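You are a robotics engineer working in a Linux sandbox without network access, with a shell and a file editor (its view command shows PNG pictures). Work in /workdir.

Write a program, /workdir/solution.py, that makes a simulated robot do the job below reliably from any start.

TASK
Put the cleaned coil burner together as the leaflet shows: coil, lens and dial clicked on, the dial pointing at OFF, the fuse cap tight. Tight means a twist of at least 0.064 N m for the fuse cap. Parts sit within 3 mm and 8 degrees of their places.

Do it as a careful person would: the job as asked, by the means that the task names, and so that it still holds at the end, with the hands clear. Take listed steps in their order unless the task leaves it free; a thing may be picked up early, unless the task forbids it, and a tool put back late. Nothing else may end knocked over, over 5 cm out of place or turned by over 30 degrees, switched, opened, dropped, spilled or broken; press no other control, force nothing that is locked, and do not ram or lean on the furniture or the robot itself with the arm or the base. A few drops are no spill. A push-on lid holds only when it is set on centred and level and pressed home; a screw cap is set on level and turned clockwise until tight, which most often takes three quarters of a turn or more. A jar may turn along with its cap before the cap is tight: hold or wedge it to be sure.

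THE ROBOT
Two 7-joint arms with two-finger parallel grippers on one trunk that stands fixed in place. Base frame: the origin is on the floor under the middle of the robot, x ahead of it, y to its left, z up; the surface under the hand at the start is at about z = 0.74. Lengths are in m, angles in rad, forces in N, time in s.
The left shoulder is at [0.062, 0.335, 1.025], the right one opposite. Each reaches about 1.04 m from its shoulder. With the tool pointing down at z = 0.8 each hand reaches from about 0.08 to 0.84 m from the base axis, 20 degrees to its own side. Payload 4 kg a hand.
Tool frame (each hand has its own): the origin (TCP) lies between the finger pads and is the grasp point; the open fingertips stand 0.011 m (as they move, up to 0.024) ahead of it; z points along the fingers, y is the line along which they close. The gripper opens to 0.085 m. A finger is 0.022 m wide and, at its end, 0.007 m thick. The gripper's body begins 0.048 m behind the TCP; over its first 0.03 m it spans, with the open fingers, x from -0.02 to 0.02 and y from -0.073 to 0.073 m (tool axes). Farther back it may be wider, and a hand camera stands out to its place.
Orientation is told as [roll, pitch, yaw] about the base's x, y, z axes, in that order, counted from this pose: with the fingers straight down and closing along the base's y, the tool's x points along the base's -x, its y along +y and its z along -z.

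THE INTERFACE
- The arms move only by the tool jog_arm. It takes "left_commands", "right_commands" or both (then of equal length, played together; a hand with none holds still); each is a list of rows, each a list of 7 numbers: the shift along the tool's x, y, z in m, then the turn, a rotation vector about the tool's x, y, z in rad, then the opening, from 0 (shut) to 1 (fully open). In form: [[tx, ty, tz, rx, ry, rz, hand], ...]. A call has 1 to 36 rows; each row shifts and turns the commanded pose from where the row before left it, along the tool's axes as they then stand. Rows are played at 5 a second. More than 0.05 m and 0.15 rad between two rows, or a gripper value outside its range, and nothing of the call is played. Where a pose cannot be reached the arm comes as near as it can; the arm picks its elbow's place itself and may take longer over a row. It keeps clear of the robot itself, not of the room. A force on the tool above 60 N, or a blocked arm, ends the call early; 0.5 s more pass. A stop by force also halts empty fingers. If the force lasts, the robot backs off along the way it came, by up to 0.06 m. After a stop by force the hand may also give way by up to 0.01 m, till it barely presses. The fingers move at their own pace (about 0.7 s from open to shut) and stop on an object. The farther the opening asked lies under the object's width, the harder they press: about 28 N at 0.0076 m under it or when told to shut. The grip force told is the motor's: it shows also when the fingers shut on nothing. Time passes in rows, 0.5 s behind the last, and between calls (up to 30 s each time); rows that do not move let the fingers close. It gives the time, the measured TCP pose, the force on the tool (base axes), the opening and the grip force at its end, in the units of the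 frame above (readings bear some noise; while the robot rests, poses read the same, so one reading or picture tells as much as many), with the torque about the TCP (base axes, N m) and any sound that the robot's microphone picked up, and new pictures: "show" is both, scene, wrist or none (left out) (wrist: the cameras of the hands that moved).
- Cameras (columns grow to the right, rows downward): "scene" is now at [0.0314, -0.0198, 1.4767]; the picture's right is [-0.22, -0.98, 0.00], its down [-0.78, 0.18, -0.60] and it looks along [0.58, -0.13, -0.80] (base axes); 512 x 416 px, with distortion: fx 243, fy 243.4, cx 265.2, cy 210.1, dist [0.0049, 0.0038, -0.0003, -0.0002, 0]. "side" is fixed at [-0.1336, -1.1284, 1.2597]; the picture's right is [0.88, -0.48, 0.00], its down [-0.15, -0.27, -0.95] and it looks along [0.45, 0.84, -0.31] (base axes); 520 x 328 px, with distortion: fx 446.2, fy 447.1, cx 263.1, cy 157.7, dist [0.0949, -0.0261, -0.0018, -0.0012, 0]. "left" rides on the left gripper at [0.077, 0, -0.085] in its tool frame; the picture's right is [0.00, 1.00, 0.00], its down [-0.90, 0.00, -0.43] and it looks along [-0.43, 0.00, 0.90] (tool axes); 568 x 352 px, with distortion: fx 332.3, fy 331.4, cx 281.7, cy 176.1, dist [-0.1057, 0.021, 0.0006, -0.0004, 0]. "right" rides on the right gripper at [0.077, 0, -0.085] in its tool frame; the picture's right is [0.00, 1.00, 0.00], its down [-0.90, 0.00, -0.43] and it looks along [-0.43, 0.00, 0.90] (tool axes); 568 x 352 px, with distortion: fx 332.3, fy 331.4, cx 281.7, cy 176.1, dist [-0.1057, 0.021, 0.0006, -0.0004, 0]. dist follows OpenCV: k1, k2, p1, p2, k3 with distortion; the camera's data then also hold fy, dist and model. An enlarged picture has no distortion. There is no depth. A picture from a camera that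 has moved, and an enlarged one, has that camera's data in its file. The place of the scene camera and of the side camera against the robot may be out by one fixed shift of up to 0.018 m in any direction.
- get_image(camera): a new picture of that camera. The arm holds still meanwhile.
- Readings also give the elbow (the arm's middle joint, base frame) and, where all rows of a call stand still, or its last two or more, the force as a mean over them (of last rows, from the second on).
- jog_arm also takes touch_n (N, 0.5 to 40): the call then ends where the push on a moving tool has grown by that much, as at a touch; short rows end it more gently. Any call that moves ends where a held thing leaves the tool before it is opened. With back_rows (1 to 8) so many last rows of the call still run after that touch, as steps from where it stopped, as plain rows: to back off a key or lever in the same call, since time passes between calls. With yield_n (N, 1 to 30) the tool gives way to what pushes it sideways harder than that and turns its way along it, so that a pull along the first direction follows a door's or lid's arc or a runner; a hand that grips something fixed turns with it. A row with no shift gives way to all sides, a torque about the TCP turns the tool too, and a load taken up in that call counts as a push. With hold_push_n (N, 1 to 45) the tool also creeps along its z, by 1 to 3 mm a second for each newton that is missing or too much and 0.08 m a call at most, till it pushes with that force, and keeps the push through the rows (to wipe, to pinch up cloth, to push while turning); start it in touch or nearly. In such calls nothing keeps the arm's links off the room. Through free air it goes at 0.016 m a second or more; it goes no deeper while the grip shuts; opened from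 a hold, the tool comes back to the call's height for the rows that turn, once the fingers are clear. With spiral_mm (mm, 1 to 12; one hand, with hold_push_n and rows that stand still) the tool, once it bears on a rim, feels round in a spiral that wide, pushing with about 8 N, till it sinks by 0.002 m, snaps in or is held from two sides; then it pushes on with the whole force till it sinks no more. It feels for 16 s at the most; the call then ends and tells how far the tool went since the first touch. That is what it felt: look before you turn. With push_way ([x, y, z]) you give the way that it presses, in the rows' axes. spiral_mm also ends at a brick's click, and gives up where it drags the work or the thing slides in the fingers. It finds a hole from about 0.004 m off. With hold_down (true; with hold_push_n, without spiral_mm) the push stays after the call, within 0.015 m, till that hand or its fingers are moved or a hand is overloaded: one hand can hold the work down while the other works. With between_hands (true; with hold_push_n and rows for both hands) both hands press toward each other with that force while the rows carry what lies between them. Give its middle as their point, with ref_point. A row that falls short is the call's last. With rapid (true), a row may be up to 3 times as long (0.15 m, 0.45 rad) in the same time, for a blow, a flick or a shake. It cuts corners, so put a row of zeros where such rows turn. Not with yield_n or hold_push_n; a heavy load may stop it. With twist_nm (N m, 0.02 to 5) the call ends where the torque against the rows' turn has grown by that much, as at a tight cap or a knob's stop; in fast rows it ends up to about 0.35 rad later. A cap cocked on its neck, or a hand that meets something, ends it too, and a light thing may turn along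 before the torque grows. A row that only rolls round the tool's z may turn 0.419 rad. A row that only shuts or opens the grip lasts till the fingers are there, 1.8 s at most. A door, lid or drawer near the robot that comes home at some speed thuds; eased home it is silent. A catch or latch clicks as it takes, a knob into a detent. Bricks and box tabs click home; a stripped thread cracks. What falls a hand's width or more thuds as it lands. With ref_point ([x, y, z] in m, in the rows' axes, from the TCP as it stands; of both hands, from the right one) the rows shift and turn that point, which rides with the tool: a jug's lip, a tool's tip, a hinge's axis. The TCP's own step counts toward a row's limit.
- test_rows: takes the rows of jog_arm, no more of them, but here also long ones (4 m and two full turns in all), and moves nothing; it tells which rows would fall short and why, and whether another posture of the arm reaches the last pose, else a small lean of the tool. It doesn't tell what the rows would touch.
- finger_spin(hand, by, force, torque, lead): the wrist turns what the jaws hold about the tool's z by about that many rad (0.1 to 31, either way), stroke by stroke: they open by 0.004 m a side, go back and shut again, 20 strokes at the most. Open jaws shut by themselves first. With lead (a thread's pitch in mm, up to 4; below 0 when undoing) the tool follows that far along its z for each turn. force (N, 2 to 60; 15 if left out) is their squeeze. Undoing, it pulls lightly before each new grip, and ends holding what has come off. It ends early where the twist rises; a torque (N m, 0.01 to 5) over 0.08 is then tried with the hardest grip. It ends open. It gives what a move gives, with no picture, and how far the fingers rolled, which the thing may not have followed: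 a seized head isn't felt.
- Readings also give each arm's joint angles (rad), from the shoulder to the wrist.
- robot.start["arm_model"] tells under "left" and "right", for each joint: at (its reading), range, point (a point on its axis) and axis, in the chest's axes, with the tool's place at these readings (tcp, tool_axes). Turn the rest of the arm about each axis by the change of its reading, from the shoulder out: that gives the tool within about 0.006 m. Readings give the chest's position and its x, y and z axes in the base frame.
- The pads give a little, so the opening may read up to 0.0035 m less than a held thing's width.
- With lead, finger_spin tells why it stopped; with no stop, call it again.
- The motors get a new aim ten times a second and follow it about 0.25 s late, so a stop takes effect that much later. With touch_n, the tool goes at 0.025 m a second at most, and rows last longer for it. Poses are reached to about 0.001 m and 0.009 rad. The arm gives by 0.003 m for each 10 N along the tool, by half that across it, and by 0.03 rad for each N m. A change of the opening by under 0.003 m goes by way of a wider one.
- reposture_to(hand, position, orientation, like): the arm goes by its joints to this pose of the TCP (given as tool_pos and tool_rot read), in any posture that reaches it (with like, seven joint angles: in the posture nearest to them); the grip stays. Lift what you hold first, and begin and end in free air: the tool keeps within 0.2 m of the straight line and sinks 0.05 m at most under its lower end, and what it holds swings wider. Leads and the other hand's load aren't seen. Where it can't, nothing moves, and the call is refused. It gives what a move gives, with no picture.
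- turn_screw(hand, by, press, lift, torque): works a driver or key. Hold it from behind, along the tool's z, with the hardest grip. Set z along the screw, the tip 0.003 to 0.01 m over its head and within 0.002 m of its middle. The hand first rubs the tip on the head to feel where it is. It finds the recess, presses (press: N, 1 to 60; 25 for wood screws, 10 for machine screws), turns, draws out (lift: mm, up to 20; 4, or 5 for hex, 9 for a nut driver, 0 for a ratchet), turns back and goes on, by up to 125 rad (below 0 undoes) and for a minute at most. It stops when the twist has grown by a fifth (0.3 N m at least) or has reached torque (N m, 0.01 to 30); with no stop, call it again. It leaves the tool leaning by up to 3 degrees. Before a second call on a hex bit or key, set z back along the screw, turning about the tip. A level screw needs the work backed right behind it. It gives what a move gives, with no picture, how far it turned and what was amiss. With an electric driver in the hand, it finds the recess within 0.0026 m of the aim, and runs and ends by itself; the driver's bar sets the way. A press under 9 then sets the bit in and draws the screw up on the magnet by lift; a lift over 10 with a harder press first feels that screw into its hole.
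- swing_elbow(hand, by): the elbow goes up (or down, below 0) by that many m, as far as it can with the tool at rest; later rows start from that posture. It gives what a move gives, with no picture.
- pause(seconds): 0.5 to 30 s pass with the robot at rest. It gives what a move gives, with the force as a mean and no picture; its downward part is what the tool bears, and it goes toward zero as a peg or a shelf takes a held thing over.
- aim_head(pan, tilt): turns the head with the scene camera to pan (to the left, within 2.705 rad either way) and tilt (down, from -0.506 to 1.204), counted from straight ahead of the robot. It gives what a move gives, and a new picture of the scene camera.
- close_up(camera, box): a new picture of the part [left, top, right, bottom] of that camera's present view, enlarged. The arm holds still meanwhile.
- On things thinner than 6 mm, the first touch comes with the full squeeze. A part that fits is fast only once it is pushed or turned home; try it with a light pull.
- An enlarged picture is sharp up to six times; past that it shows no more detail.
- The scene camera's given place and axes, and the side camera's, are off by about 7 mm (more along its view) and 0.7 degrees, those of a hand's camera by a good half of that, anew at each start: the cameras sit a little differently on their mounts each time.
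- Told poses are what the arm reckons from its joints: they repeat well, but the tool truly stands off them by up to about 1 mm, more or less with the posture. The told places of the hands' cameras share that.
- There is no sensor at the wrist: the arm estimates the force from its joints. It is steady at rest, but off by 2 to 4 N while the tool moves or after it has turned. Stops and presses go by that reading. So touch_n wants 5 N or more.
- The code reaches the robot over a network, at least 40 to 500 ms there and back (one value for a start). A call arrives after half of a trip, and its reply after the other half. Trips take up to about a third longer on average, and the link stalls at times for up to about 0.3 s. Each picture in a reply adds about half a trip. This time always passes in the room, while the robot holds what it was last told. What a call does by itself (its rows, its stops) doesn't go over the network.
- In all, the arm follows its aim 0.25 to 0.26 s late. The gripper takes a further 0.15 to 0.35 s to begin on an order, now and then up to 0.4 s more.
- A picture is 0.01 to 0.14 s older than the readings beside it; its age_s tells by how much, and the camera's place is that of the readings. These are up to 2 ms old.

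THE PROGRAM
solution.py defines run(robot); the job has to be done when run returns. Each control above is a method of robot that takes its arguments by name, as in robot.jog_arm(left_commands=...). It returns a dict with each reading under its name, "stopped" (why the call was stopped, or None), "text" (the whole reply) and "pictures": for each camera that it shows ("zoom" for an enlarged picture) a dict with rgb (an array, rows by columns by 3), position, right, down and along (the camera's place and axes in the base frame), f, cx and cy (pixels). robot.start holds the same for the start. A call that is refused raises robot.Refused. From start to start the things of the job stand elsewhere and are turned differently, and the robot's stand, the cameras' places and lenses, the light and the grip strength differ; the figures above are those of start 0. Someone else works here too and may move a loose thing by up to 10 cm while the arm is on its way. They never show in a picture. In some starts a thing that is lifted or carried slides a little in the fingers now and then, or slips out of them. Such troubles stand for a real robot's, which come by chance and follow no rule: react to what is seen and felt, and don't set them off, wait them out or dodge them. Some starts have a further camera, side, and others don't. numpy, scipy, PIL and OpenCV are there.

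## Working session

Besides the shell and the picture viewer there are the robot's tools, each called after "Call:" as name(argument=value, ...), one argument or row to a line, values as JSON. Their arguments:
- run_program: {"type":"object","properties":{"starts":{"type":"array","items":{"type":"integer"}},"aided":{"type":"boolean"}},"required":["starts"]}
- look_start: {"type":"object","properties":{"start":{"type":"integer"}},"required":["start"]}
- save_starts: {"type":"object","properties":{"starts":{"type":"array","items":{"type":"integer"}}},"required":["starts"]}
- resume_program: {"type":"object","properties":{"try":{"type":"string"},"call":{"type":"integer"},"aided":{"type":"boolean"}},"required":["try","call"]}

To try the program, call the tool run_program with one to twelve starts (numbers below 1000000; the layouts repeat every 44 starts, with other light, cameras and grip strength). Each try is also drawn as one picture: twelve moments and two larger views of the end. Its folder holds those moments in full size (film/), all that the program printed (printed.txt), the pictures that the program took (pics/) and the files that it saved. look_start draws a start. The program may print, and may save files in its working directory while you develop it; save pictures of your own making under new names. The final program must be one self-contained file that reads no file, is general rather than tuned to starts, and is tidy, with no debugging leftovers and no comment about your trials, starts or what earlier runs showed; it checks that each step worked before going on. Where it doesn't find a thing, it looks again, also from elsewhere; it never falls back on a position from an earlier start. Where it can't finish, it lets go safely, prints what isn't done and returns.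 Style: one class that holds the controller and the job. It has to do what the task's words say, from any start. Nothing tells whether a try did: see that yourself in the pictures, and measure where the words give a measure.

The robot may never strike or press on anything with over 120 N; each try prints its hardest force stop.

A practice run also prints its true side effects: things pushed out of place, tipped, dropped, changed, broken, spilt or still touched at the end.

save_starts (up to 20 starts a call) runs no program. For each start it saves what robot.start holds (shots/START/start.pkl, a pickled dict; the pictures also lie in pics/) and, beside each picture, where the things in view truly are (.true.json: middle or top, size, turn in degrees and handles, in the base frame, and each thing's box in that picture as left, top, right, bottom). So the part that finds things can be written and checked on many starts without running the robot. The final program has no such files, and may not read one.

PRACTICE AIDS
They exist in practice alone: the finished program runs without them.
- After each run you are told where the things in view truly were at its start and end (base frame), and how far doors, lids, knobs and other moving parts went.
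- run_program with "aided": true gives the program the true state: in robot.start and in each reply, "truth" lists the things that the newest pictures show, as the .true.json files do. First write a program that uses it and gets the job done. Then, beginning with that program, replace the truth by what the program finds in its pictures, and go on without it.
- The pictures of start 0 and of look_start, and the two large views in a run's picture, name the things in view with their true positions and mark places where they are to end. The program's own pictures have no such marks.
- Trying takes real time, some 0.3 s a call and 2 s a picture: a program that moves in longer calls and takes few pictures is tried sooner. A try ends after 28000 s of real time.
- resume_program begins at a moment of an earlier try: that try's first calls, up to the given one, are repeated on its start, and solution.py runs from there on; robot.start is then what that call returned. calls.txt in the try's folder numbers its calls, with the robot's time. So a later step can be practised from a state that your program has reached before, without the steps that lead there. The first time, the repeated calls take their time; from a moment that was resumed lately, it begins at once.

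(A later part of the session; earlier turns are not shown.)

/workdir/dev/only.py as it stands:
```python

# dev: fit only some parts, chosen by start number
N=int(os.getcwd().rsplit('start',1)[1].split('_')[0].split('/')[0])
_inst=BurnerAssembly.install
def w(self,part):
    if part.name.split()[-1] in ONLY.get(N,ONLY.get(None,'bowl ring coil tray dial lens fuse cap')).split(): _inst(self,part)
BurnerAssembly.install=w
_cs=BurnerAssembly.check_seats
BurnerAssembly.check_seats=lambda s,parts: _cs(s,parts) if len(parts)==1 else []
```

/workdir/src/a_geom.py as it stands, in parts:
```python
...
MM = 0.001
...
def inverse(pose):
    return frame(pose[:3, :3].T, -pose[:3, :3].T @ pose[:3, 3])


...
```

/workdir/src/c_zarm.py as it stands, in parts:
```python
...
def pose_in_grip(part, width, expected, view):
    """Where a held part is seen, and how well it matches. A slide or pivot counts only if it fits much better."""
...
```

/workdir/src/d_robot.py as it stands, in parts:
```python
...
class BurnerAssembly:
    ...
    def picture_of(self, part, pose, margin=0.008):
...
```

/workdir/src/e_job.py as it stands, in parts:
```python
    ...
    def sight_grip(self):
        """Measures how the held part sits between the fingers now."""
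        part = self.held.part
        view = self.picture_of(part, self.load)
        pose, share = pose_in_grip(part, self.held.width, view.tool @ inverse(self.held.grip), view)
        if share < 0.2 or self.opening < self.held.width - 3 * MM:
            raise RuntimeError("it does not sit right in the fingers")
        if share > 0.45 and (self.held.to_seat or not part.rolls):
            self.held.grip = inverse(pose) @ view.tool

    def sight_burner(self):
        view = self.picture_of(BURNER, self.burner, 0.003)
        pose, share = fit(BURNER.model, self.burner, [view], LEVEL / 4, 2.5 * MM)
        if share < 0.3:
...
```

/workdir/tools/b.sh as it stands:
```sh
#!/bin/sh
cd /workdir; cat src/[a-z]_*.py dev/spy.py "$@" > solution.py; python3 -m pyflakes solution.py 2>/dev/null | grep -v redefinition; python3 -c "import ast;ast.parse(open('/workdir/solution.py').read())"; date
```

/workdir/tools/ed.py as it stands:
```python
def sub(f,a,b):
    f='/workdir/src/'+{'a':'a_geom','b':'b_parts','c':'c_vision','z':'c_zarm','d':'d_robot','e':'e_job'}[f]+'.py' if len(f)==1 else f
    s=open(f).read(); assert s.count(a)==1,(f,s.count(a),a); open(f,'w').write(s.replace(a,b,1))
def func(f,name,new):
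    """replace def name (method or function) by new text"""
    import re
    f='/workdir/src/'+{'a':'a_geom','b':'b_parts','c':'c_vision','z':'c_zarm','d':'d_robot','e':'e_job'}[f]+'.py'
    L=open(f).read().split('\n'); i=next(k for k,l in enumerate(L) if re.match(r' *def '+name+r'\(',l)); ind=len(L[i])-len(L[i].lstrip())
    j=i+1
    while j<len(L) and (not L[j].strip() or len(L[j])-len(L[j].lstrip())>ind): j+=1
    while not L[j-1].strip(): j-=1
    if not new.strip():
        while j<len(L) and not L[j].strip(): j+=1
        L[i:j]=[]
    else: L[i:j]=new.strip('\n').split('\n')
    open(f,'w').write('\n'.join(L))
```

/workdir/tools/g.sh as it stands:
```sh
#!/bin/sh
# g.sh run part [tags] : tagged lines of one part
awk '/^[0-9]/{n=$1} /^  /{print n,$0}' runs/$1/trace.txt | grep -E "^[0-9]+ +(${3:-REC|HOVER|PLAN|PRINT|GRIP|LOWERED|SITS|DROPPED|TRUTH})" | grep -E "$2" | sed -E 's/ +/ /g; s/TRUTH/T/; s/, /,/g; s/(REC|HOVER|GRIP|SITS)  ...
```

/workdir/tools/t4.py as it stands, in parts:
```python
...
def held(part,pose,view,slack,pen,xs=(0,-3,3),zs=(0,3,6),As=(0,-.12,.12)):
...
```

```bash
cd /workdir && cat > /tmp/e6.py <<'EOF'
exec(open('/workdir/tools/ed.py').read())
sub('e','''        part = self.held.part
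        view = self.picture_of(part, self.load)
        pose, share = pose_in_grip(part, self.held.width, view.tool @ inverse(self.held.grip), view)
        if share < 0.2 or self.opening < self.held.width - 3 * MM:
            raise RuntimeError("it does not sit right in the fingers")
        if share > 0.45 and (self.held.to_seat or not part.rolls):
            self.held.grip''','''        part = self.held.part
        if self.opening < self.held.width - 3 * MM:
            raise RuntimeError("it has slipped from the fingers")
        if part.rolls and not self.held.to_seat:
            return
        view = self.picture_of(part, self.load)
        pose, share = pose_in_grip(part, self.held.width, view.tool @ inverse(self.held.grip), view)
        if share < 0.2:
            raise RuntimeError("it does not sit right in the fingers")
        if share > 0.45:
            self.held.grip''')
sub('e','''"""Measures how the held part sits between the fingers now."""''','''"""Checks that the part is still held and, where that matters, measures how it sits between the fingers."""''')
EOF
python3 /tmp/e6.py; cat > dev/cfg.py <<'EOF'
BIAS={}; SEED=2
ONLY={n:'bowl ring coil tray' for n in (66,69,70,44,45,46)}
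DROP={66:{'coil':[(.047,-.09,.08,0)]},
      69:{'bowl':[(.0,.10,.08,0)],'ring':[(.0,.10,.08,0)],'coil':[(-.02,-.082,.08,0)]},
      70:{'bowl':[(.04,.082,.08,0)],'coil':[(.06,-.11,.08,0)],'tray':[(.024,-.11,.08,0)]}}
SLIP={n:'bowl ring coil tray' for n in (44,45,46)}
SLIP.update({n:'coil dial lens fuse cap' for n in (48,49,50,51)})
EOF
tools/b.sh dev/cfg.py dev/only.py dev/drop.py
```

```text
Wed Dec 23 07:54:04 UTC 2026
```

Call:
run_program(
  starts=[66,69,70,44,45,46,48,49,50,51],
  aided=true,
)

```text
start 66: the program ran to its end; ended at 395 s after 194 calls; force stops 0; side effects: none; picture: runs/028_start66/film.png
truly, at the start (base frame, m): drip bowl middle [0.335, 0.129, 0.759], turned -90.0 degrees; trim ring middle [0.521, 0.154, 0.755], turned -90.0 degrees; fuse middle [0.331, -0.181, 0.766], turned -90.0 degrees; crumb tray middle [0.301, -0.303, 0.762], turned 120.0 degrees; heating coil middle [0.565, -0.211, 0.76], turned -96.0 degrees; heat dial middle [0.35, -0.024, 0.76], turned 18.0 degrees; lamp lens middle [0.263, 0.026, 0.747], turned 57.0 degrees; fuse cap middle [0.289, -0.118, 0.763], turned -172.0 degrees; sesame tin middle [0.556, -0.41, 0.759], turned -82.0 degrees; coil burner middle [0.502, -0.046, 0.784], turned -90.0 degrees; starch packet middle [0.471, -0.453, 0.758], turned -85.0 degrees; mirin flask middle [0.391, -0.455, 0.756], turned -94.0 degrees; bamboo board middle [0.451, -0.046, 0.752], turned -90.0 degrees; ginger tin middle [0.561, -0.49, 0.76], turned -102.0 degrees; tamari flask middle [0.316, -0.455, 0.756], turned -87.0 degrees; green teacup middle [0.674, 0.089, 0.773], turned -90.0 degrees
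truly, at the end (base frame, m): drip bowl middle [0.526, -0.045, 0.787], turned -90.0 degrees; trim ring middle [0.525, -0.045, 0.805], turned -112.0 degrees; fuse middle [0.331, -0.181, 0.766], turned -90.0 degrees; crumb tray middle [0.527, -0.079, 0.773], turned -90.0 degrees; heating coil middle [0.524, -0.047, 0.808], turned -90.0 degrees; heat dial middle [0.35, -0.024, 0.76], turned 18.0 degrees; lamp lens middle [0.263, 0.026, 0.747], turned 57.0 degrees; fuse cap middle [0.289, -0.118, 0.763], turned -172.0 degrees; mirin flask middle [0.391, -0.455, 0.756], turned -94.0 degrees; tamari flask middle [0.316, -0.455, 0.756], turned -87.0 degrees; dinner tray middle [0.394, 0.434, 0.749], turned -90.0 degrees; starch packet middle [0.471, -0.453, 0.758], turned -85.0 degrees; sesame tin middle [0.556, -0.41, 0.759], turned -82.0 degrees; ginger tin middle [0.561, -0.49, 0.76], turned -102.0 degrees; blue napkin middle [0.594, 0.404, 0.761], its own corners [[0.541, 0.518, 0.741], [0.585, 0.414, 0.741], [0.635, 0.308, 0.741], [0.639, 0.46, 0.742]], 21% lying open; brown carton left bottom flap middle [0.336, -0.625, 0.748], turned to 0.0 degrees (shut 90.0, open 0.0)
truly, parts that move: brown carton left bottom flap turns from 90 (shut) to 0 (open) degrees: 0 at the start, 0 to 0 on the way, 0 at the end; brown carton left top flap turns from 90 (shut) to 0 (open) degrees: 0 at the start, 0 to 0 on the way, 0 at the end
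The heating coil: dropped on purpose.
Not fitted: heat dial, lamp lens, fuse, fuse cap.

start 69: the program ran to its end; ended at 395 s after 253 calls; force stops 0; side effects: none; picture: runs/028_start69/film.png
truly, at the start (base frame, m): drip bowl middle [0.313, 0.286, 0.759], turned -85.0 degrees; trim ring middle [0.493, 0.283, 0.755], turned 74.0 degrees; fuse middle [0.331, -0.081, 0.766], turned -90.0 degrees; crumb tray middle [0.332, -0.197, 0.762], turned -9.0 degrees; heating coil middle [0.548, -0.195, 0.76], turned 52.0 degrees; heat dial middle [0.273, 0.074, 0.755], turned 75.0 degrees; lamp lens middle [0.355, 0.113, 0.757], turned 141.0 degrees; fuse cap middle [0.297, -0.047, 0.763], turned 175.0 degrees; coil burner middle [0.502, 0.054, 0.784], turned -90.0 degrees; white cruet middle [0.666, 0.269, 0.778], turned -50.0 degrees; sesame tin middle [0.556, -0.31, 0.759], turned -82.0 degrees; green teacup middle [0.674, 0.189, 0.773], turned -90.0 degrees; yellow shaker middle [0.661, 0.339, 0.766], turned -90.0 degrees; starch packet middle [0.471, -0.353, 0.758], turned -85.0 degrees; bamboo board middle [0.451, 0.054, 0.752], turned -90.0 degrees; mirin flask middle [0.391, -0.355, 0.756], turned -94.0 degrees
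truly, at the end (base frame, m): drip bowl middle [0.526, 0.055, 0.787], turned -105.0 degrees; trim ring middle [0.525, 0.054, 0.805], turned 51.0 degrees; fuse middle [0.331, -0.081, 0.766], turned -90.0 degrees; crumb tray middle [0.526, 0.021, 0.773], turned -90.0 degrees; heating coil middle [0.524, 0.053, 0.808], turned -90.0 degrees; heat dial middle [0.273, 0.074, 0.755], turned 75.0 degrees; lamp lens middle [0.355, 0.113, 0.757], turned 141.0 degrees; fuse cap middle [0.297, -0.047, 0.763], turned 175.0 degrees; mirin flask middle [0.391, -0.355, 0.756], turned -94.0 degrees; tamari flask middle [0.316, -0.355, 0.756], turned -87.0 degrees; starch packet middle [0.471, -0.353, 0.758], turned -85.0 degrees; dinner tray middle [0.394, 0.534, 0.749], turned -90.0 degrees; brown carton left bottom flap middle [0.336, -0.525, 0.748], turned to 0.0 degrees (shut 90.0, open 0.0); brown carton left wall middle [0.416, -0.525, 0.748], turned to 2.0 degrees (shut 90.0, open 0.0); ginger tin middle [0.561, -0.39, 0.76], turned -102.0 degrees; brown carton front bottom flap middle [0.332, -0.555, 0.742], turned to 0.0 degrees (shut 90.0, open 0.0)
truly, parts that move: brown carton left bottom flap turns from 90 (shut) to 0 (open) degrees: 0 at the start, 0 to 0 on the way, 0 at the end; brown carton left wall turns from 90 (shut) to 0 (open) degrees: 2 at the start, 2 to 2 on the way, 2 at the end; brown carton front bottom flap turns from 90 (shut) to 0 (open) degrees: 0 at the start, 0 to 0 on the way, 0 at the end
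The drip bowl: dropped on purpose.
The trim ring: dropped on purpose.
The heating coil: dropped on purpose.
Not fitted: heat dial, lamp lens, fuse, fuse cap.

start 70: the program crashed; ended at 1052 s after 366 calls; force stops 0; side effects: none; picture: runs/028_start70/film.png
truly, at the start (base frame, m): drip bowl middle [0.406, 0.204, 0.759], turned -90.0 degrees; trim ring middle [0.571, 0.204, 0.755], turned -90.0 degrees; fuse middle [0.381, -0.131, 0.766], turned -90.0 degrees; crumb tray middle [0.451, -0.261, 0.762], turned 83.0 degrees; heating coil middle [0.582, -0.171, 0.76], turned -126.0 degrees; heat dial middle [0.313, 0.01, 0.75], turned 165.0 degrees; lamp lens middle [0.354, 0.108, 0.757], turned -18.0 degrees; fuse cap middle [0.315, -0.105, 0.753], turned 121.0 degrees; coil burner middle [0.552, 0.004, 0.784], turned -90.0 degrees; white cruet middle [0.716, 0.219, 0.778], turned -50.0 degrees; yellow shaker middle [0.711, 0.289, 0.766], turned -90.0 degrees; green teacup middle [0.724, 0.139, 0.773], turned -90.0 degrees; bamboo board middle [0.501, 0.004, 0.752], turned -90.0 degrees; dinner tray middle [0.444, 0.484, 0.749], turned -90.0 degrees; blue napkin middle [0.644, 0.454, 0.761], its own corners [[0.591, 0.568, 0.741], [0.635, 0.464, 0.741], [0.685, 0.358, 0.741], [0.689, 0.51, 0.742]], 21% lying open; mirin flask middle [0.441, -0.405, 0.756], turned -94.0 degrees
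truly, at the end (base frame, m): drip bowl middle [0.577, 0.005, 0.787], turned -93.0 degrees; trim ring middle [0.576, 0.005, 0.805], turned -112.0 degrees; fuse middle [0.381, -0.131, 0.766], turned -90.0 degrees; crumb tray middle [0.571, -0.124, 0.793], turned 85.0 degrees; heating coil middle [0.574, 0.003, 0.808], turned -90.0 degrees; heat dial middle [0.313, 0.01, 0.75], turned 165.0 degrees; lamp lens middle [0.354, 0.108, 0.757], turned -18.0 degrees; fuse cap middle [0.315, -0.105, 0.753], turned 121.0 degrees; coil burner middle [0.552, 0.004, 0.784], turned -90.0 degrees; bamboo board middle [0.501, 0.004, 0.752], turned -90.0 degrees; green teacup middle [0.724, 0.139, 0.773], turned -90.0 degrees; white cruet middle [0.716, 0.219, 0.778], turned -50.0 degrees; burner leaflet middle [0.872, -0.039, 0.873], turned -90.0 degrees; dinner tray middle [0.444, 0.484, 0.749], turned -90.0 degrees; sesame tin middle [0.606, -0.36, 0.759], turned -82.0 degrees; yellow shaker middle [0.711, 0.289, 0.766], turned -90.0 degrees
truly, parts that move: brown carton left bottom flap turns from 90 (shut) to 0 (open) degrees: 0 at the start, 0 to 0 on the way, 0 at the end; brown carton left wall turns from 90 (shut) to 0 (open) degrees: 2 at the start, 2 to 2 on the way, 2 at the end; brown carton front bottom flap turns from 90 (shut) to 0 (open) degrees: 0 at the start, 0 to 0 on the way, 0 at the end; brown carton left top flap turns from 90 (shut) to 0 (open) degrees: 0 at the start, 0 to 0 on the way, 0 at the end
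coil tray dial lens fuse cap')).split(): _inst(self,part)
                                                                                                             ~~~~~^^^^^^^^^^^
  File "solution.py", line 1623, in install
    if self.try_to_fit(part):
       ~~~~~~~~~~~~~~~^^^^^^
  File "solution.py", line 1599, in try_to_fit
    if not any(self.pick(self.plan(part)) for _ in range(3)):
           ~~~^^^^^^^^^^^^^^^^^^^^^^^^^^^^^^^^^^^^^^^^^^^^^^
  File "solution.py", line 1599, in <genexpr>
    if not any(self.pick(self.plan(part)) for _ in range(3)):
               ~~~~~~~~~^^^^^^^^^^^^^^^^^
  File "solution.py", line 1349, in pick
    seen = self.sight_part(part, plan.origin)
  File "solution.py", line 1375, in sight_part
    again = best_guise(part, recognise, pose, self.picture_of(part, pose, 0.02))
  File "solution.py", line 1697, in best_guise
    t=time.time(); r=_bg(part,method,guess,view,*a); k='hover' if a else 'rec'
                     ~~~^^^^^^^^^^^^^^^^^^^^^^^^^^^
  File "solution.py", line 699, in best_guise
    return max(((*method(guise, *arguments), guise) for guise in guises(part)),
               key=lambda found: found[1] + 0.1 * (found[2] is STAND))
  File "solution.py", line 699, in <genexpr>
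    return max(((*method(guise, *arguments), guise) for guise in guises(part)),
                  ~~~~~~^^^^^^^^^^^^^^^^^^^
  File "solution.py", line 687, in recognise
    for _, rough in search(part, view, guesses, 0.01 + 0.2 * part.size, cell)[:5]:
                    ~~~~~~^^^^^^^^^^^^^^^^^^^^^^^^^^^^^^^^^^^^^^^^^^^^^^^^^^^
  File "solution.py", line 567, in search
    evidence = evidence_maps(view, corner, level, cell, span + 2 * reach + 1)
  File "solution.py", line 529, in evidence_maps
    grid = np.stack([*np.meshgrid(corner[0] + steps, corner[1] + steps), np.full((count, count), level)], -1)
                      ~~~~~~~~~~~^^^^^^^^^^^^^^^^^^^^^^^^^^^^^^^^^^^^^^
    output = tuple(x.copy() for x in output)
    output = tuple(x.copy() for x in output)
                   ~~~~~~^^
numpy._core._exceptions._ArrayMemoryError: Unable to allocate 17.0 TiB for an array with shape (1527238, 1527238) and data type float64

start 44: the program ran to its end; ended at 469 s after 279 calls; force stops 0; side effects: none; picture: runs/028_start44/film.png
truly, at the start (base frame, m): drip bowl middle [0.347, 0.138, 0.759], turned 119.0 degrees; trim ring middle [0.521, 0.104, 0.755], turned -90.0 degrees; fuse middle [0.331, -0.231, 0.766], turned -90.0 degrees; crumb tray middle [0.372, -0.36, 0.762], turned -6.0 degrees; heating coil middle [0.554, -0.272, 0.76], turned -54.0 degrees; heat dial middle [0.333, -0.096, 0.76], turned -35.0 degrees; lamp lens middle [0.347, 0.022, 0.757], turned -14.0 degrees; fuse cap middle [0.364, -0.192, 0.763], turned -70.0 degrees; white cruet middle [0.666, 0.119, 0.778], turned -50.0 degrees; green teacup middle [0.674, 0.039, 0.773], turned -90.0 degrees; yellow shaker middle [0.661, 0.189, 0.766], turned -90.0 degrees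; coil burner middle [0.502, -0.096, 0.784], turned -90.0 degrees; sesame tin middle [0.556, -0.46, 0.759], turned -82.0 degrees; starch packet middle [0.471, -0.503, 0.758], turned -85.0 degrees; mirin flask middle [0.391, -0.505, 0.756], turned -94.0 degrees; bamboo board middle [0.451, -0.096, 0.752], turned -90.0 degrees
truly, at the end (base frame, m): drip bowl middle [0.526, -0.095, 0.787], turned 121.0 degrees; trim ring middle [0.525, -0.097, 0.805], turned -103.0 degrees; fuse middle [0.331, -0.231, 0.766], turned -90.0 degrees; crumb tray middle [0.526, -0.129, 0.773], turned -90.0 degrees; heating coil middle [0.524, -0.097, 0.808], turned -90.0 degrees; heat dial middle [0.333, -0.096, 0.76], turned -35.0 degrees; lamp lens middle [0.347, 0.022, 0.757], turned -14.0 degrees; fuse cap middle [0.364, -0.192, 0.763], turned -70.0 degrees; dinner tray middle [0.394, 0.384, 0.749], turned -90.0 degrees; mirin flask middle [0.391, -0.505, 0.756], turned -94.0 degrees; tamari flask middle [0.316, -0.505, 0.756], turned -87.0 degrees; starch packet middle [0.471, -0.503, 0.758], turned -85.0 degrees; sesame tin middle [0.556, -0.46, 0.759], turned -82.0 degrees; blue napkin middle [0.594, 0.354, 0.761], its own corners [[0.541, 0.468, 0.741], [0.585, 0.364, 0.741], [0.635, 0.258, 0.741], [0.639, 0.41, 0.742]], 21% lying open; ginger tin middle [0.561, -0.54, 0.76], turned -102.0 degrees; coil burner middle [0.502, -0.096, 0.784], turned -90.0 degrees
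truly, parts that move: brown carton left top flap turns from 90 (shut) to 0 (open) degrees: 0 at the start, 0 to 0 on the way, 0 at the end; brown carton left wall turns from 90 (shut) to 0 (open) degrees: 2 at the start, 2 to 2 on the way, 2 at the end
The drip bowl: slipped on purpose.
The trim ring: slipped on purpose.
The trim ring: stopped in row 12 (left hand): the held thing left the tool; the commanded pose is now the measured one.
The heating coil: slipped on purpose.
The crumb tray: slipped on purpose.
The crumb tray: stopped in row 10 (right hand): the held thing left the tool; the commanded pose is now the measured one.
Not fitted: heat dial, lamp lens, fuse, fuse cap.

start 45: the program ran to its end; ended at 346 s after 236 calls; force stops 0; side effects: none; picture: runs/028_start45/film.png
truly, at the start (base frame, m): drip bowl middle [0.356, 0.204, 0.759], turned -90.0 degrees; trim ring middle [0.536, 0.232, 0.755], turned 11.0 degrees; fuse middle [0.331, -0.131, 0.766], turned -90.0 degrees; crumb tray middle [0.336, -0.248, 0.762], turned -50.0 degrees; heating coil middle [0.567, -0.162, 0.76], turned 174.0 degrees; heat dial middle [0.348, -0.009, 0.76], turned 5.0 degrees; lamp lens middle [0.351, 0.056, 0.757], turned -95.0 degrees; fuse cap middle [0.263, -0.05, 0.753], turned -164.0 degrees; white cruet middle [0.666, 0.219, 0.778], turned -50.0 degrees; yellow shaker middle [0.661, 0.289, 0.766], turned -90.0 degrees; green teacup middle [0.674, 0.139, 0.773], turned -90.0 degrees; coil burner middle [0.502, 0.004, 0.784], turned -90.0 degrees; bamboo board middle [0.451, 0.004, 0.752], turned -90.0 degrees; blue napkin middle [0.594, 0.454, 0.761], its own corners [[0.541, 0.568, 0.741], [0.585, 0.464, 0.741], [0.635, 0.358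, 0.741], [0.639, 0.51, 0.742]], 21% lying open; dinner tray middle [0.394, 0.484, 0.749], turned -90.0 degrees; mirin flask middle [0.391, -0.405, 0.756], turned -94.0 degrees
truly, at the end (base frame, m): drip bowl middle [0.527, 0.004, 0.787], turned -102.0 degrees; trim ring middle [0.527, 0.004, 0.805], turned -4.0 degrees; fuse middle [0.331, -0.131, 0.766], turned -90.0 degrees; crumb tray middle [0.527, -0.029, 0.773], turned -90.0 degrees; heating coil middle [0.524, 0.003, 0.808], turned -90.0 degrees; heat dial middle [0.348, -0.009, 0.76], turned 5.0 degrees; lamp lens middle [0.351, 0.056, 0.757], turned -95.0 degrees; fuse cap middle [0.263, -0.05, 0.753], turned -164.0 degrees; mirin flask middle [0.391, -0.405, 0.756], turned -94.0 degrees; tamari flask middle [0.316, -0.405, 0.756], turned -87.0 degrees; starch packet middle [0.471, -0.403, 0.758], turned -85.0 degrees; dinner tray middle [0.394, 0.484, 0.749], turned -90.0 degrees; sesame tin middle [0.556, -0.36, 0.759], turned -82.0 degrees; ginger tin middle [0.561, -0.44, 0.76], turned -102.0 degrees; brown carton left bottom flap middle [0.336, -0.575, 0.748], turned to 0.0 degrees (shut 90.0, open 0.0); brown carton left wall middle [0.416, -0.575, 0.748], turned to 2.0 degrees (shut 90.0, open 0.0)
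truly, parts that move: brown carton left bottom flap turns from 90 (shut) to 0 (open) degrees: 0 at the start, 0 to 0 on the way, 0 at the end; brown carton left wall turns from 90 (shut) to 0 (open) degrees: 2 at the start, 2 to 2 on the way, 2 at the end; brown carton left top flap turns from 90 (shut) to 0 (open) degrees: 0 at the start, 0 to 0 on the way, 0 at the end
The drip bowl: slipped on purpose.
The trim ring: slipped on purpose.
The heating coil: stopped in row 7 (right hand): the held thing left the tool; the commanded pose is now the measured one.
The crumb tray: slipped on purpose.
Not fitted: heat dial, lamp lens, fuse, fuse cap.

start 46: the program ran to its end; ended at 452 s after 227 calls; force stops 0; side effects: none; picture: runs/028_start46/film.png
truly, at the start (base frame, m): drip bowl middle [0.28, 0.126, 0.759], turned -22.0 degrees; trim ring middle [0.471, 0.154, 0.755], turned -90.0 degrees; fuse middle [0.281, -0.181, 0.766], turned -90.0 degrees; crumb tray middle [0.295, -0.287, 0.762], turned -146.0 degrees; heating coil middle [0.476, -0.214, 0.76], turned -16.0 degrees; heat dial middle [0.269, -0.031, 0.76], turned 65.0 degrees; lamp lens middle [0.239, 0.015, 0.757], turned 144.0 degrees; fuse cap middle [0.263, -0.142, 0.763], turned -48.0 degrees; coil burner middle [0.452, -0.046, 0.784], turned -90.0 degrees; sesame tin middle [0.506, -0.41, 0.759], turned -82.0 degrees; white cruet middle [0.616, 0.169, 0.778], turned -50.0 degrees; green teacup middle [0.624, 0.089, 0.773], turned -90.0 degrees; bamboo board middle [0.401, -0.046, 0.752], turned -90.0 degrees; ginger tin middle [0.511, -0.49, 0.76], turned -102.0 degrees; starch packet middle [0.421, -0.453, 0.758], turned -85.0 degrees; yellow shaker middle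 [0.611, 0.239, 0.766], turned -90.0 degrees
truly, at the end (base frame, m): drip bowl middle [0.476, -0.045, 0.787], turned -45.0 degrees; trim ring middle [0.475, -0.045, 0.805], turned -103.0 degrees; fuse middle [0.281, -0.181, 0.766], turned -90.0 degrees; crumb tray middle [0.477, -0.079, 0.773], turned -90.0 degrees; heating coil middle [0.474, -0.047, 0.808], turned -90.0 degrees; heat dial middle [0.269, -0.031, 0.76], turned 65.0 degrees; lamp lens middle [0.239, 0.015, 0.757], turned 144.0 degrees; fuse cap middle [0.263, -0.142, 0.763], turned -48.0 degrees; mirin flask middle [0.341, -0.455, 0.756], turned -94.0 degrees; starch packet middle [0.421, -0.453, 0.758], turned -85.0 degrees; dinner tray middle [0.344, 0.434, 0.749], turned -90.0 degrees; tamari flask middle [0.266, -0.455, 0.756], turned -87.0 degrees; sesame tin middle [0.506, -0.41, 0.759], turned -82.0 degrees; ginger tin middle [0.511, -0.49, 0.76], turned -102.0 degrees; blue napkin middle [0.544, 0.404, 0.761], its own corners [[0.491, 0.518, 0.741], [0.535, 0.414, 0.741], [0.585, 0.308, 0.741], [0.589, 0.46, 0.742]], 21% lying open; brown carton left wall middle [0.366, -0.625, 0.748], turned to 2.0 degrees (shut 90.0, open 0.0)
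truly, parts that move: brown carton left top flap turns from 90 (shut) to 0 (open) degrees: 0 at the start, 0 to 0 on the way, 0 at the end; brown carton left wall turns from 90 (shut) to 0 (open) degrees: 2 at the start, 2 to 2 on the way, 2 at the end; brown carton left bottom flap turns from 90 (shut) to 0 (open) degrees: 0 at the start, 0 to 0 on the way, 0 at the end
The drip bowl: slipped on purpose.
The trim ring: slipped on purpose.
The heating coil: slipped on purpose.
The crumb tray: slipped on purpose.
Not fitted: heat dial, lamp lens, fuse, fuse cap.

start 48: the program ran to its end; ended at 930 s after 521 calls; force stops 0; side effects: none; picture: runs/028_start48/film.png
truly, at the start (base frame, m): drip bowl middle [0.309, 0.304, 0.759], turned 113.0 degrees; trim ring middle [0.493, 0.274, 0.755], turned -91.0 degrees; fuse middle [0.281, -0.081, 0.766], turned -90.0 degrees; crumb tray middle [0.315, -0.221, 0.762], turned -164.0 degrees; heating coil middle [0.475, -0.194, 0.76], turned -73.0 degrees; heat dial middle [0.261, 0.048, 0.76], turned 21.0 degrees; lamp lens middle [0.411, 0.159, 0.757], turned 56.0 degrees; fuse cap middle [0.336, -0.055, 0.763], turned 106.0 degrees; white cruet middle [0.616, 0.269, 0.778], turned -50.0 degrees; yellow shaker middle [0.611, 0.339, 0.766], turned -90.0 degrees; green teacup middle [0.624, 0.189, 0.773], turned -90.0 degrees; coil burner middle [0.452, 0.054, 0.784], turned -90.0 degrees; blue napkin middle [0.544, 0.504, 0.761], its own corners [[0.491, 0.618, 0.741], [0.535, 0.514, 0.741], [0.585, 0.408, 0.741], [0.589, 0.56, 0.742]], 21% lying open; bamboo board middle [0.401, 0.054, 0.752], turned -90.0 degrees; dinner tray middle [0.344, 0.534, 0.749], turned -90.0 degrees; sesame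 tin middle [0.506, -0.31, 0.759], turned -82.0 degrees
truly, at the end (base frame, m): drip bowl middle [0.476, 0.059, 0.787], turned 90.0 degrees; trim ring middle [0.475, 0.06, 0.805], turned -113.0 degrees; fuse middle [0.374, 0.006, 0.816], turned 159.0 degrees; crumb tray middle [0.475, 0.026, 0.773], turned -90.0 degrees; heating coil middle [0.474, 0.058, 0.808], turned -91.0 degrees; heat dial middle [0.375, 0.06, 0.811], turned -89.0 degrees; lamp lens middle [0.375, 0.114, 0.808], turned 50.0 degrees; fuse cap middle [0.375, 0.006, 0.823], turned 100.0 degrees; mirin flask middle [0.341, -0.355, 0.756], turned -94.0 degrees; starch packet middle [0.421, -0.353, 0.758], turned -85.0 degrees; tamari flask middle [0.266, -0.355, 0.756], turned -87.0 degrees; ginger tin middle [0.511, -0.39, 0.76], turned -102.0 degrees; sesame tin middle [0.506, -0.31, 0.759], turned -82.0 degrees; dinner tray middle [0.344, 0.534, 0.749], turned -90.0 degrees; brown carton left wall middle [0.366, -0.525, 0.748], turned to 2.0 degrees (shut 90.0, open 0.0); brown carton left bottom flap middle [0.286, -0.525, 0.748], turned to 0.0 degrees (shut 90.0, open 0.0)
truly, parts that move: brown carton left wall turns from 90 (shut) to 0 (open) degrees: 2 at the start, 2 to 2 on the way, 2 at the end; brown carton left bottom flap turns from 90 (shut) to 0 (open) degrees: 0 at the start, 0 to 0 on the way, 0 at the end; brown carton left top flap turns from 90 (shut) to 0 (open) degrees: 0 at the start, 0 to 0 on the way, 0 at the end; brown carton front bottom flap turns from 90 (shut) to 0 (open) degrees: 0 at the start, 0 to 0 on the way, 0 at the end
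The drip bowl: it no longer lies where it was seen.
The heating coil: slipped on purpose.
The crumb tray: stopped in row 10 (right hand): the held thing left the tool; the commanded pose is now the measured one.
The heat dial: slipped on purpose.
The lamp lens: it no longer lies where it was seen.
The lamp lens: slipped on purpose.
The fuse: slipped on purpose.
The fuse cap: slipped on purpose.
The burner is assembled.

start 49: the program ran to its end; ended at 808 s after 404 calls; force stops 0; side effects: none; picture: runs/028_start49/film.png
truly, at the start (base frame, m): drip bowl middle [0.339, 0.155, 0.759], turned -92.0 degrees; trim ring middle [0.521, 0.104, 0.755], turned -90.0 degrees; fuse middle [0.331, -0.231, 0.766], turned -90.0 degrees; crumb tray middle [0.34, -0.362, 0.762], turned -70.0 degrees; heating coil middle [0.519, -0.338, 0.76], turned 71.0 degrees; heat dial middle [0.289, -0.124, 0.76], turned -93.0 degrees; lamp lens middle [0.294, -0.033, 0.757], turned -15.0 degrees; fuse cap middle [0.353, -0.198, 0.763], turned -117.0 degrees; coil burner middle [0.502, -0.096, 0.784], turned -90.0 degrees; bamboo board middle [0.451, -0.096, 0.752], turned -90.0 degrees; starch packet middle [0.471, -0.503, 0.758], turned -85.0 degrees; sesame tin middle [0.556, -0.46, 0.759], turned -82.0 degrees; mirin flask middle [0.391, -0.505, 0.756], turned -94.0 degrees; ginger tin middle [0.561, -0.54, 0.76], turned -102.0 degrees; tamari flask middle [0.316, -0.505, 0.756], turned -87.0 degrees; white cruet middle [0.666, 0.119, 0.778], turned -50.0 degrees
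truly, at the end (base frame, m): drip bowl middle [0.526, -0.096, 0.787], turned -92.0 degrees; trim ring middle [0.525, -0.095, 0.805], turned -113.0 degrees; fuse middle [0.425, -0.15, 0.816], turned -90.0 degrees; crumb tray middle [0.525, -0.129, 0.773], turned -90.0 degrees; heating coil middle [0.524, -0.097, 0.808], turned -90.0 degrees; heat dial middle [0.425, -0.096, 0.811], turned -91.0 degrees; lamp lens middle [0.425, -0.042, 0.808], turned -37.0 degrees; fuse cap middle [0.425, -0.15, 0.823], turned 98.0 degrees; dinner tray middle [0.394, 0.384, 0.749], turned -90.0 degrees; mirin flask middle [0.391, -0.505, 0.756], turned -94.0 degrees; tamari flask middle [0.316, -0.505, 0.756], turned -87.0 degrees; starch packet middle [0.471, -0.503, 0.758], turned -85.0 degrees; sesame tin middle [0.556, -0.46, 0.759], turned -82.0 degrees; blue napkin middle [0.594, 0.354, 0.761], its own corners [[0.541, 0.468, 0.741], [0.585, 0.364, 0.741], [0.635, 0.258, 0.741], [0.639, 0.41, 0.742]], 21% lying open; ginger tin middle [0.561, -0.54, 0.76], turned -102.0 degrees; coil burner middle [0.502, -0.096, 0.784], turned -90.0 degrees
truly, parts that move: brown carton left top flap turns from 90 (shut) to 0 (open) degrees: 0 at the start, 0 to 0 on the way, 0 at the end; brown carton left bottom flap turns from 90 (shut) to 0 (open) degrees: 0 at the start, 0 to 0 on the way, 0 at the end; brown carton left wall turns from 90 (shut) to 0 (open) degrees: 2 at the start, 2 to 2 on the way, 2 at the end; brown carton front bottom flap turns from 90 (shut) to 0 (open) degrees: 0 at the start, 0 to 0 on the way, 0 at the end
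The heating coil: slipped on purpose.
The heat dial: slipped on purpose.
The lamp lens: slipped on purpose.
The fuse: slipped on purpose.
The fuse cap: slipped on purpose.
The burner is assembled.

start 50: the program ran to its end; ended at 767 s after 489 calls; force stops 0; side effects: none; picture: runs/028_start50/film.png
truly, at the start (base frame, m): drip bowl middle [0.283, 0.233, 0.759], turned -141.0 degrees; trim ring middle [0.459, 0.189, 0.755], turned -80.0 degrees; fuse middle [0.281, -0.131, 0.766], turned -90.0 degrees; crumb tray middle [0.328, -0.257, 0.762], turned 43.0 degrees; heating coil middle [0.492, -0.229, 0.76], turned -140.0 degrees; heat dial middle [0.248, 0.018, 0.76], turned 125.0 degrees; lamp lens middle [0.332, 0.111, 0.757], turned 40.0 degrees; fuse cap middle [0.287, -0.05, 0.763], turned 135.0 degrees; sesame tin middle [0.506, -0.36, 0.759], turned -82.0 degrees; starch packet middle [0.421, -0.403, 0.758], turned -85.0 degrees; ginger tin middle [0.511, -0.44, 0.76], turned -102.0 degrees; coil burner middle [0.452, 0.004, 0.784], turned -90.0 degrees; mirin flask middle [0.341, -0.405, 0.756], turned -94.0 degrees; white cruet middle [0.616, 0.219, 0.778], turned -50.0 degrees; green teacup middle [0.624, 0.139, 0.773], turned -90.0 degrees; bamboo board middle [0.401, 0.004, 0.752], turned -90.0 degrees
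truly, at the end (base frame, m): drip bowl middle [0.477, 0.005, 0.787], turned -163.0 degrees; trim ring middle [0.476, 0.005, 0.805], turned -101.0 degrees; fuse middle [0.281, -0.131, 0.766], turned -90.0 degrees; crumb tray middle [0.477, -0.029, 0.773], turned -90.0 degrees; heating coil middle [0.474, 0.003, 0.808], turned -91.0 degrees; heat dial middle [0.16, 0.052, 0.056], turned 30.0 degrees; lamp lens middle [0.332, 0.111, 0.757], turned 40.0 degrees; fuse cap middle [0.287, -0.05, 0.763], turned 135.0 degrees; mirin flask middle [0.341, -0.405, 0.756], turned -94.0 degrees; starch packet middle [0.421, -0.403, 0.758], turned -85.0 degrees; tamari flask middle [0.266, -0.405, 0.756], turned -87.0 degrees; dinner tray middle [0.344, 0.484, 0.749], turned -90.0 degrees; sesame tin middle [0.506, -0.36, 0.759], turned -82.0 degrees; ginger tin middle [0.511, -0.44, 0.76], turned -102.0 degrees; blue napkin middle [0.544, 0.454, 0.761], its own corners [[0.491, 0.568, 0.741], [0.535, 0.464, 0.741], [0.585, 0.358, 0.741], [0.589, 0.51, 0.742]], 21% lying open; brown carton left wall middle [0.366, -0.575, 0.748], turned to 2.0 degrees (shut 90.0, open 0.0)
truly, parts that move: brown carton left wall turns from 90 (shut) to 0 (open) degrees: 2 at the start, 2 to 2 on the way, 2 at the end
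The heating coil: slipped on purpose.
The heat dial: slipped on purpose.
The heat dial: it no longer lies where it was seen.
The heat dial: stopped in row 3 (right hand): the held thing left the tool; the commanded pose is now the measured one.
The heat dial: it no longer lies where it was seen.
The heat dial: it no longer lies where it was seen.
The heat dial: it no longer lies where it was seen.
Stopped: the heat dial is nowhere to be seen.
Not fitted: heat dial, lamp lens, fuse, fuse cap.

start 51: the program ran to its end; ended at 807 s after 432 calls; force stops 0; side effects: none; picture: runs/028_start51/film.png
truly, at the start (base frame, m): drip bowl middle [0.432, 0.266, 0.759], turned -18.0 degrees; trim ring middle [0.621, 0.254, 0.755], turned -90.0 degrees; fuse middle [0.431, -0.081, 0.766], turned -90.0 degrees; crumb tray middle [0.476, -0.214, 0.762], turned -22.0 degrees; heating coil middle [0.661, -0.173, 0.76], turned -117.0 degrees; heat dial middle [0.452, 0.057, 0.76], turned 37.0 degrees; lamp lens middle [0.424, 0.153, 0.757], turned 14.0 degrees; fuse cap middle [0.417, -0.004, 0.763], turned -15.0 degrees; coil burner middle [0.602, 0.054, 0.784], turned -90.0 degrees; bamboo board middle [0.551, 0.054, 0.752], turned -90.0 degrees; tamari flask middle [0.416, -0.355, 0.756], turned -87.0 degrees; mirin flask middle [0.491, -0.355, 0.756], turned -94.0 degrees; starch packet middle [0.571, -0.353, 0.758], turned -85.0 degrees; sesame tin middle [0.656, -0.31, 0.759], turned -82.0 degrees
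truly, at the end (base frame, m): drip bowl middle [0.627, 0.054, 0.787], turned -41.0 degrees; trim ring middle [0.626, 0.054, 0.805], turned -113.0 degrees; fuse middle [0.524, 0.0, 0.816], turned -100.0 degrees; crumb tray middle [0.626, 0.021, 0.773], turned -90.0 degrees; heating coil middle [0.624, 0.053, 0.808], turned -90.0 degrees; heat dial middle [0.525, 0.054, 0.811], turned -90.0 degrees; lamp lens middle [0.525, 0.108, 0.808], turned 23.0 degrees; fuse cap middle [0.525, 0.0, 0.823], turned 144.0 degrees; tamari flask middle [0.416, -0.355, 0.756], turned -87.0 degrees; mirin flask middle [0.491, -0.355, 0.756], turned -94.0 degrees; brown carton left bottom flap middle [0.436, -0.525, 0.748], turned to 0.0 degrees (shut 90.0, open 0.0); dinner tray middle [0.494, 0.534, 0.749], turned -90.0 degrees; starch packet middle [0.571, -0.353, 0.758], turned -85.0 degrees; brown carton front bottom flap middle [0.432, -0.555, 0.742], turned to 0.0 degrees (shut 90.0, open 0.0); brown carton left wall middle [0.516, -0.525, 0.748], turned to 2.0 degrees (shut 90.0, open 0.0); brown carton middle [0.516, -0.555, 0.742], turned -90.0 degrees
truly, parts that move: brown carton left bottom flap turns from 90 (shut) to 0 (open) degrees: 0 at the start, 0 to 0 on the way, 0 at the end; brown carton front bottom flap turns from 90 (shut) to 0 (open) degrees: 0 at the start, 0 to 0 on the way, 0 at the end; brown carton left wall turns from 90 (shut) to 0 (open) degrees: 2 at the start, 2 to 2 on the way, 2 at the end; brown carton left top flap turns from 90 (shut) to 0 (open) degrees: 0 at the start, 0 to 0 on the way, 0 at the end
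The heating coil: slipped on purpose.
The heating coil: it no longer lies where it was seen.
The heat dial: slipped on purpose.
The lamp lens: slipped on purpose.
The fuse: slipped on purpose.
The fuse cap: slipped on purpose.
The burner is assembled.
```

```bash
cd /workdir && tools/g.sh 028_start70 'tray' 'REC|HOVER|PLAN|PRINT|DROPPED|TRUTH' | cut -c1-130 | awk '!/REC/ || $9>0.5 || /t[0-9]+ h0\)/' | head -50; echo; tools/g.sh 028_start50 'dial' | awk '!/REC/ || $9>0.5' | cut -c1-130 | head -50
```

```text
185 REC tray [458.6 -205.3 749.5 h172.8 t0.0] 0.95 err(0.4 -0.8 -0.5 t0 h-0)
186 PLAN tray right cost 0.14 seat True yaw 1.44 tilt 0.00 yaw -1.57 tilt 0.00
190 HOVER tray t0 0.88 err(0.5 -0.1 -0.5 t0 h-0)
192 T tray [0.577,-0.107,0.841] 82.0 0 [0.829,0.854]
193 T tray [0.571,-0.123,0.793] 85.0 29 [0.75,0.835]
196 DROPPED tray
196 PRINT The tray: dropped on purpose.
204 REC tray [562.2 -58.8 749.1 h-178.0 t0.0] 0.53 err(-6.9 7.2 -31.9 t29 h7)
205 REC tray [576.1 -68.1 809.2 h174.7 t31.9] 0.57 err(-0.6 0.4 -3.6 t29 h-0)
206 REC tray [562.7 -55.5 761.1 h163.2 t51.6] 0.53 err(7.0 24.3 3.9 t29 h-12)
210 REC tray [563.4 -52.9 755.6 h-178.0 t0.0] 0.56 err(-5.7 13.1 -25.4 t29 h7)
211 REC tray [563.2 -53.0 755.4 h-178.0 t0.0] 0.55 err(-5.8 13.0 -25.6 t29 h7)
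215 REC tray [577.3 -51.9 749.1 h175.3 t0.0] 0.71 err(1.6 14.3 -31.9 t29 h0)
216 PLAN tray right cost 9.89 seat False yaw -1.65 tilt 0.45 yaw 1.57 tilt 0.45
219 PRINT The tray: the hand met something on its way down.
227 REC tray [578.4 -50.4 760.4 h174.9 t0.0] 0.66 err(2.4 16.8 -20.6 t29 h-0)
228 PLAN tray right cost 7.92 seat False yaw 1.48 tilt 0.22 yaw -1.57 tilt 0.22
231 PRINT The tray: the hand met something on its way down.
239 REC tray [574.2 -69.8 801.4 h175.3 t28.1] 0.62 err(-1.1 -1.6 -7.8 t29 h0)
240 REC tray [559.5 -56.6 749.1 h-176.7 t0.0] 0.53 err(-8.2 10.5 -31.9 t29 h8)
245 REC tray [575.9 -68.7 807.9 h174.8 t31.5] 0.59 err(-0.9 0.7 -4.5 t29 h-0)
246 REC tray [573.9 -70.0 801.3 h175.5 t27.3] 0.64 err(-1.1 -2.1 -7.0 t29 h1)
247 REC tray [573.9 -70.0 801.4 h175.5 t27.3] 0.64 err(-1.1 -2.0 -7.0 t29 h1)
250 REC tray [578.2 -51.9 758.4 h175.0 t0.0] 0.68 err(2.2 15.4 -22.6 t29 h-0)
251 REC tray [576.0 -72.5 799.4 h175.3 t28.1] 0.62 err(0.3 -4.3 -9.8 t29 h0)
252 REC tray [578.1 -51.7 761.8 h174.9 t0.0] 0.69 err(2.1 15.5 -19.2 t29 h-0)
256 REC tray [576.5 -72.5 799.3 h175.3 t28.1] 0.62 err(0.9 -4.2 -10.0 t29 h0)
257 REC tray [578.8 -51.8 758.0 h174.9 t0.0] 0.71 err(2.8 15.4 -23.0 t29 h-0)
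258 PLAN tray right cost 7.71 seat False yaw -1.66 tilt 0.22 yaw 1.57 tilt 0.22
261 PRINT The tray: the hand met something on its way down.
269 REC tray [578.6 -53.2 758.9 h175.0 t0.0] 0.77 err(2.6 14.0 -22.1 t29 h-0)
270 PLAN tray right cost 7.22 seat True yaw 1.48 tilt 0.00 yaw -1.57 tilt 0.00
273 PRINT The tray: the hand met something on its way down.
281 REC tray [576.2 -69.0 807.9 h174.8 t31.5] 0.56 err(-0.7 0.4 -4.5 t29 h-0)
283 REC tray [569.2 -178.8 753.9 h-4.3 t26.6] 0.53 err(0.5 -9.3 -2.8 t29 h-179)
287 REC tray [575.5 -69.7 807.4 h175.6 t28.0] 0.73 err(0.1 -1.5 -1.8 t29 h1)
288 REC tray [574.0 -69.9 801.6 h175.4 t28.1] 0.62 err(-1.3 -1.7 -7.6 t29 h0)
292 REC tray [578.7 -46.1 760.5 h175.1 t0.0] 0.72 err(2.9 21.1 -20.5 t29 h0)
293 REC tray [576.3 -72.6 799.6 h175.3 t28.0] 0.62 err(0.7 -4.3 -9.6 t29 h0)
296 REC tray [552.4 -69.0 918.2 h-94.6 t90.0] 0.55 err(-7.7 40.5 69.9 t29 h90)
298 REC tray [576.4 -72.6 799.2 h175.3 t28.0] 0.62 err(0.7 -4.4 -10.0 t29 h0)
299 REC tray [578.3 -51.8 758.6 h175.1 t0.0] 0.69 err(2.4 15.5 -22.4 t29 h0)
300 REC tray [578.7 -46.7 759.1 h175.1 t0.0] 0.70 err(2.9 20.5 -21.9 t29 h0)
330 REC tray [577.5 -70.4 798.8 h175.0 t25.3] 0.52 err(1.5 -2.8 -7.6 t29 h-0)
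333 REC tray [560.6 -82.5 808.2 h6.9 t42.7] 0.59 err(-23.2 74.8 61.2 t29 h-168)
334 PLAN tray right cost 0.45 seat True yaw -1.45 tilt 0.75 yaw -1.57 tilt 0.00
338 HOVER tray t0 0.26 err(-22.2 76.2 60.5 t29 h-164)
339 PRINT The tray: it no longer lies where it was seen.
350 REC tray [588.6 -60.1 749.7 h170.2 t0.0] 0.55 err(7.9 7.8 -31.3 t29 h-5)
351 REC tray [579.4 -59.7 801.2 h174.9 t24.3] 0.53 err(3.0 7.7 -4.3 t29 h-0)

174 REC dial [248.3 17.8 749.7 h-145.8 t0.0] 0.94 err(0.3 -0.2 -0.5 t0 h-1)
175 PLAN dial right cost 0.09 seat True yaw 0.20 tilt 0.00 yaw 2.75 tilt 0.00
179 HOVER dial t0 0.94 err(0.2 0.0 -0.5 t0 h-1)
181 T dial [0.333,0.009,0.84] -18.0 0 [0.83,0.85]
182 T dial [0.163,0.044,0.063] 38.0 144 [0.044,0.081]
183 T dial [0.16,0.052,0.056] 30.0 180 [0.046,0.066]
184 DROPPED dial 22 31
184 LOWERED dial [-119.0 4.9 79.3 h71.1 t0.1] snap False
184 PRINT The dial: slipped on purpose.
194 REC dial [481.7 -82.7 767.8 h0.3 t62.6] 0.65 err(321.7 -143.3 716.3 t180 h-120)
195 REC dial [465.2 7.2 818.1 h86.1 t90.0] 0.59 err(314.9 -45.4 762.1 t180 h-34)
198 PLAN dial right cost 3.89 seat True yaw -1.57 tilt 0.64 yaw -1.57 tilt 0.45
202 HOVER dial t90 0.44 err(321.8 -141.8 709.4 t180 h-121)
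203 REC dial [469.3 -73.6 765.4 h0.1 t90.0] 0.68 err(309.3 -135.4 709.4 t180 h-120)
204 PLAN dial right cost 6.25 seat False yaw 1.57 tilt 0.48 yaw 2.75 tilt 1.09
208 HOVER dial t90 0.24 err(311.1 -133.3 709.4 t180 h-115)
209 REC dial [456.1 -75.9 765.5 h-90.5 t90.0] 0.57 err(305.8 -127.9 709.5 t180 h150)
209 PRINT The dial: it no longer lies where it was seen.
217 REC dial [482.7 -82.8 766.7 h-0.2 t67.3] 0.66 err(322.7 -143.8 714.5 t180 h-120)
220 REC dial [470.8 4.8 824.5 h-2.5 t180.0] 0.60 err(310.8 -47.2 758.8 t180 h-123)
221 REC dial [450.2 35.9 807.4 h42.0 t90.0] 0.57 err(296.7 -23.4 751.4 t180 h-78)
223 PLAN dial right cost 3.99 seat True yaw -1.57 tilt 0.72 yaw -1.57 tilt 0.45
228 HOVER dial t90 0.43 err(320.8 -140.6 709.5 t180 h-125)
229 REC dial [481.2 -70.0 765.5 h0.8 t90.0] 0.72 err(321.3 -131.8 709.5 t180 h-119)
230 PLAN dial right cost 6.03 seat False yaw 1.58 tilt 0.25 yaw 2.76 tilt 1.09
237 HOVER dial t90 0.25 err(322.7 -129.7 709.6 t180 h-124)
238 REC dial [477.3 -79.2 765.6 h-89.2 t90.0] 0.64 err(327.0 -131.1 709.6 t180 h151)
239 PLAN dial right cost 7.98 seat False yaw 1.59 tilt 0.25 yaw 1.59 tilt 0.25
240 PRINT The dial: stopped in row 3 (right hand): the held thing left the tool; the commanded pose is now the measured one.
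248 REC dial [471.1 -99.9 765.5 h0.0 t90.0] 0.71 err(311.1 -142.2 709.5 t180 h-120)
249 REC dial [471.1 -100.2 765.5 h0.2 t90.0] 0.68 err(311.1 -142.4 709.5 t180 h-120)
252 REC dial [485.2 -69.6 805.4 h-0.2 t90.0] 0.59 err(325.1 -131.3 749.4 t180 h-120)
259 REC dial [473.2 5.3 824.6 h6.1 t180.0] 0.57 err(313.2 -46.7 758.9 t180 h-114)
274 REC dial [473.2 -82.6 767.1 h-0.1 t67.7] 0.75 err(313.2 -143.6 714.8 t180 h-120)
275 REC dial [482.4 -82.5 767.3 h-0.0 t67.5] 0.64 err(322.4 -143.5 715.0 t180 h-120)
277 REC dial [473.1 4.7 824.9 h3.1 t180.0] 0.60 err(313.1 -47.3 759.1 t180 h-117)
280 PLAN dial right cost 3.13 seat True yaw -1.73 tilt 0.78 yaw -1.97 tilt 0.45
284 HOVER dial t90 0.28 err(314.3 -140.1 709.5 t180 h-124)
285 REC dial [475.1 -70.7 765.5 h-3.2 t90.0] 0.57 err(314.5 -132.5 709.5 t180 h-123)
285 PRINT The dial: it no longer lies where it was seen.
294 REC dial [474.3 -80.9 765.7 h-0.2 t90.0] 0.71 err(314.3 -142.7 709.7 t180 h-120)
296 REC dial [468.0 4.3 809.8 h-89.5 t90.0] 0.56 err(317.8 -47.8 753.8 t180 h151)
298 REC dial [443.0 8.4 809.0 h78.8 t90.0] 0.52 err(292.6 -45.5 753.0 t180 h-41)
301 REC dial [475.1 -78.0 765.7 h0.1 t90.0] 0.66 err(315.1 -139.8 709.7 t180 h-120)
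302 REC dial [473.1 -77.9 765.7 h-0.2 t90.0] 0.67 err(313.0 -139.7 709.7 t180 h-120)
319 REC dial [473.4 -82.5 767.2 h-0.1 t67.8] 0.76 err(313.4 -143.5 714.9 t180 h-120)
322 REC dial [473.4 4.4 824.4 h-2.7 t180.0] 0.61 err(313.4 -47.6 758.6 t180 h-123)
325 PLAN dial right cost 3.47 seat True yaw -1.57 tilt 0.73 yaw -1.57 tilt 0.45
329 HOVER dial t90 0.30 err(311.6 -140.7 709.8 t180 h-120)
330 PRINT The dial: it no longer lies where it was seen.
```

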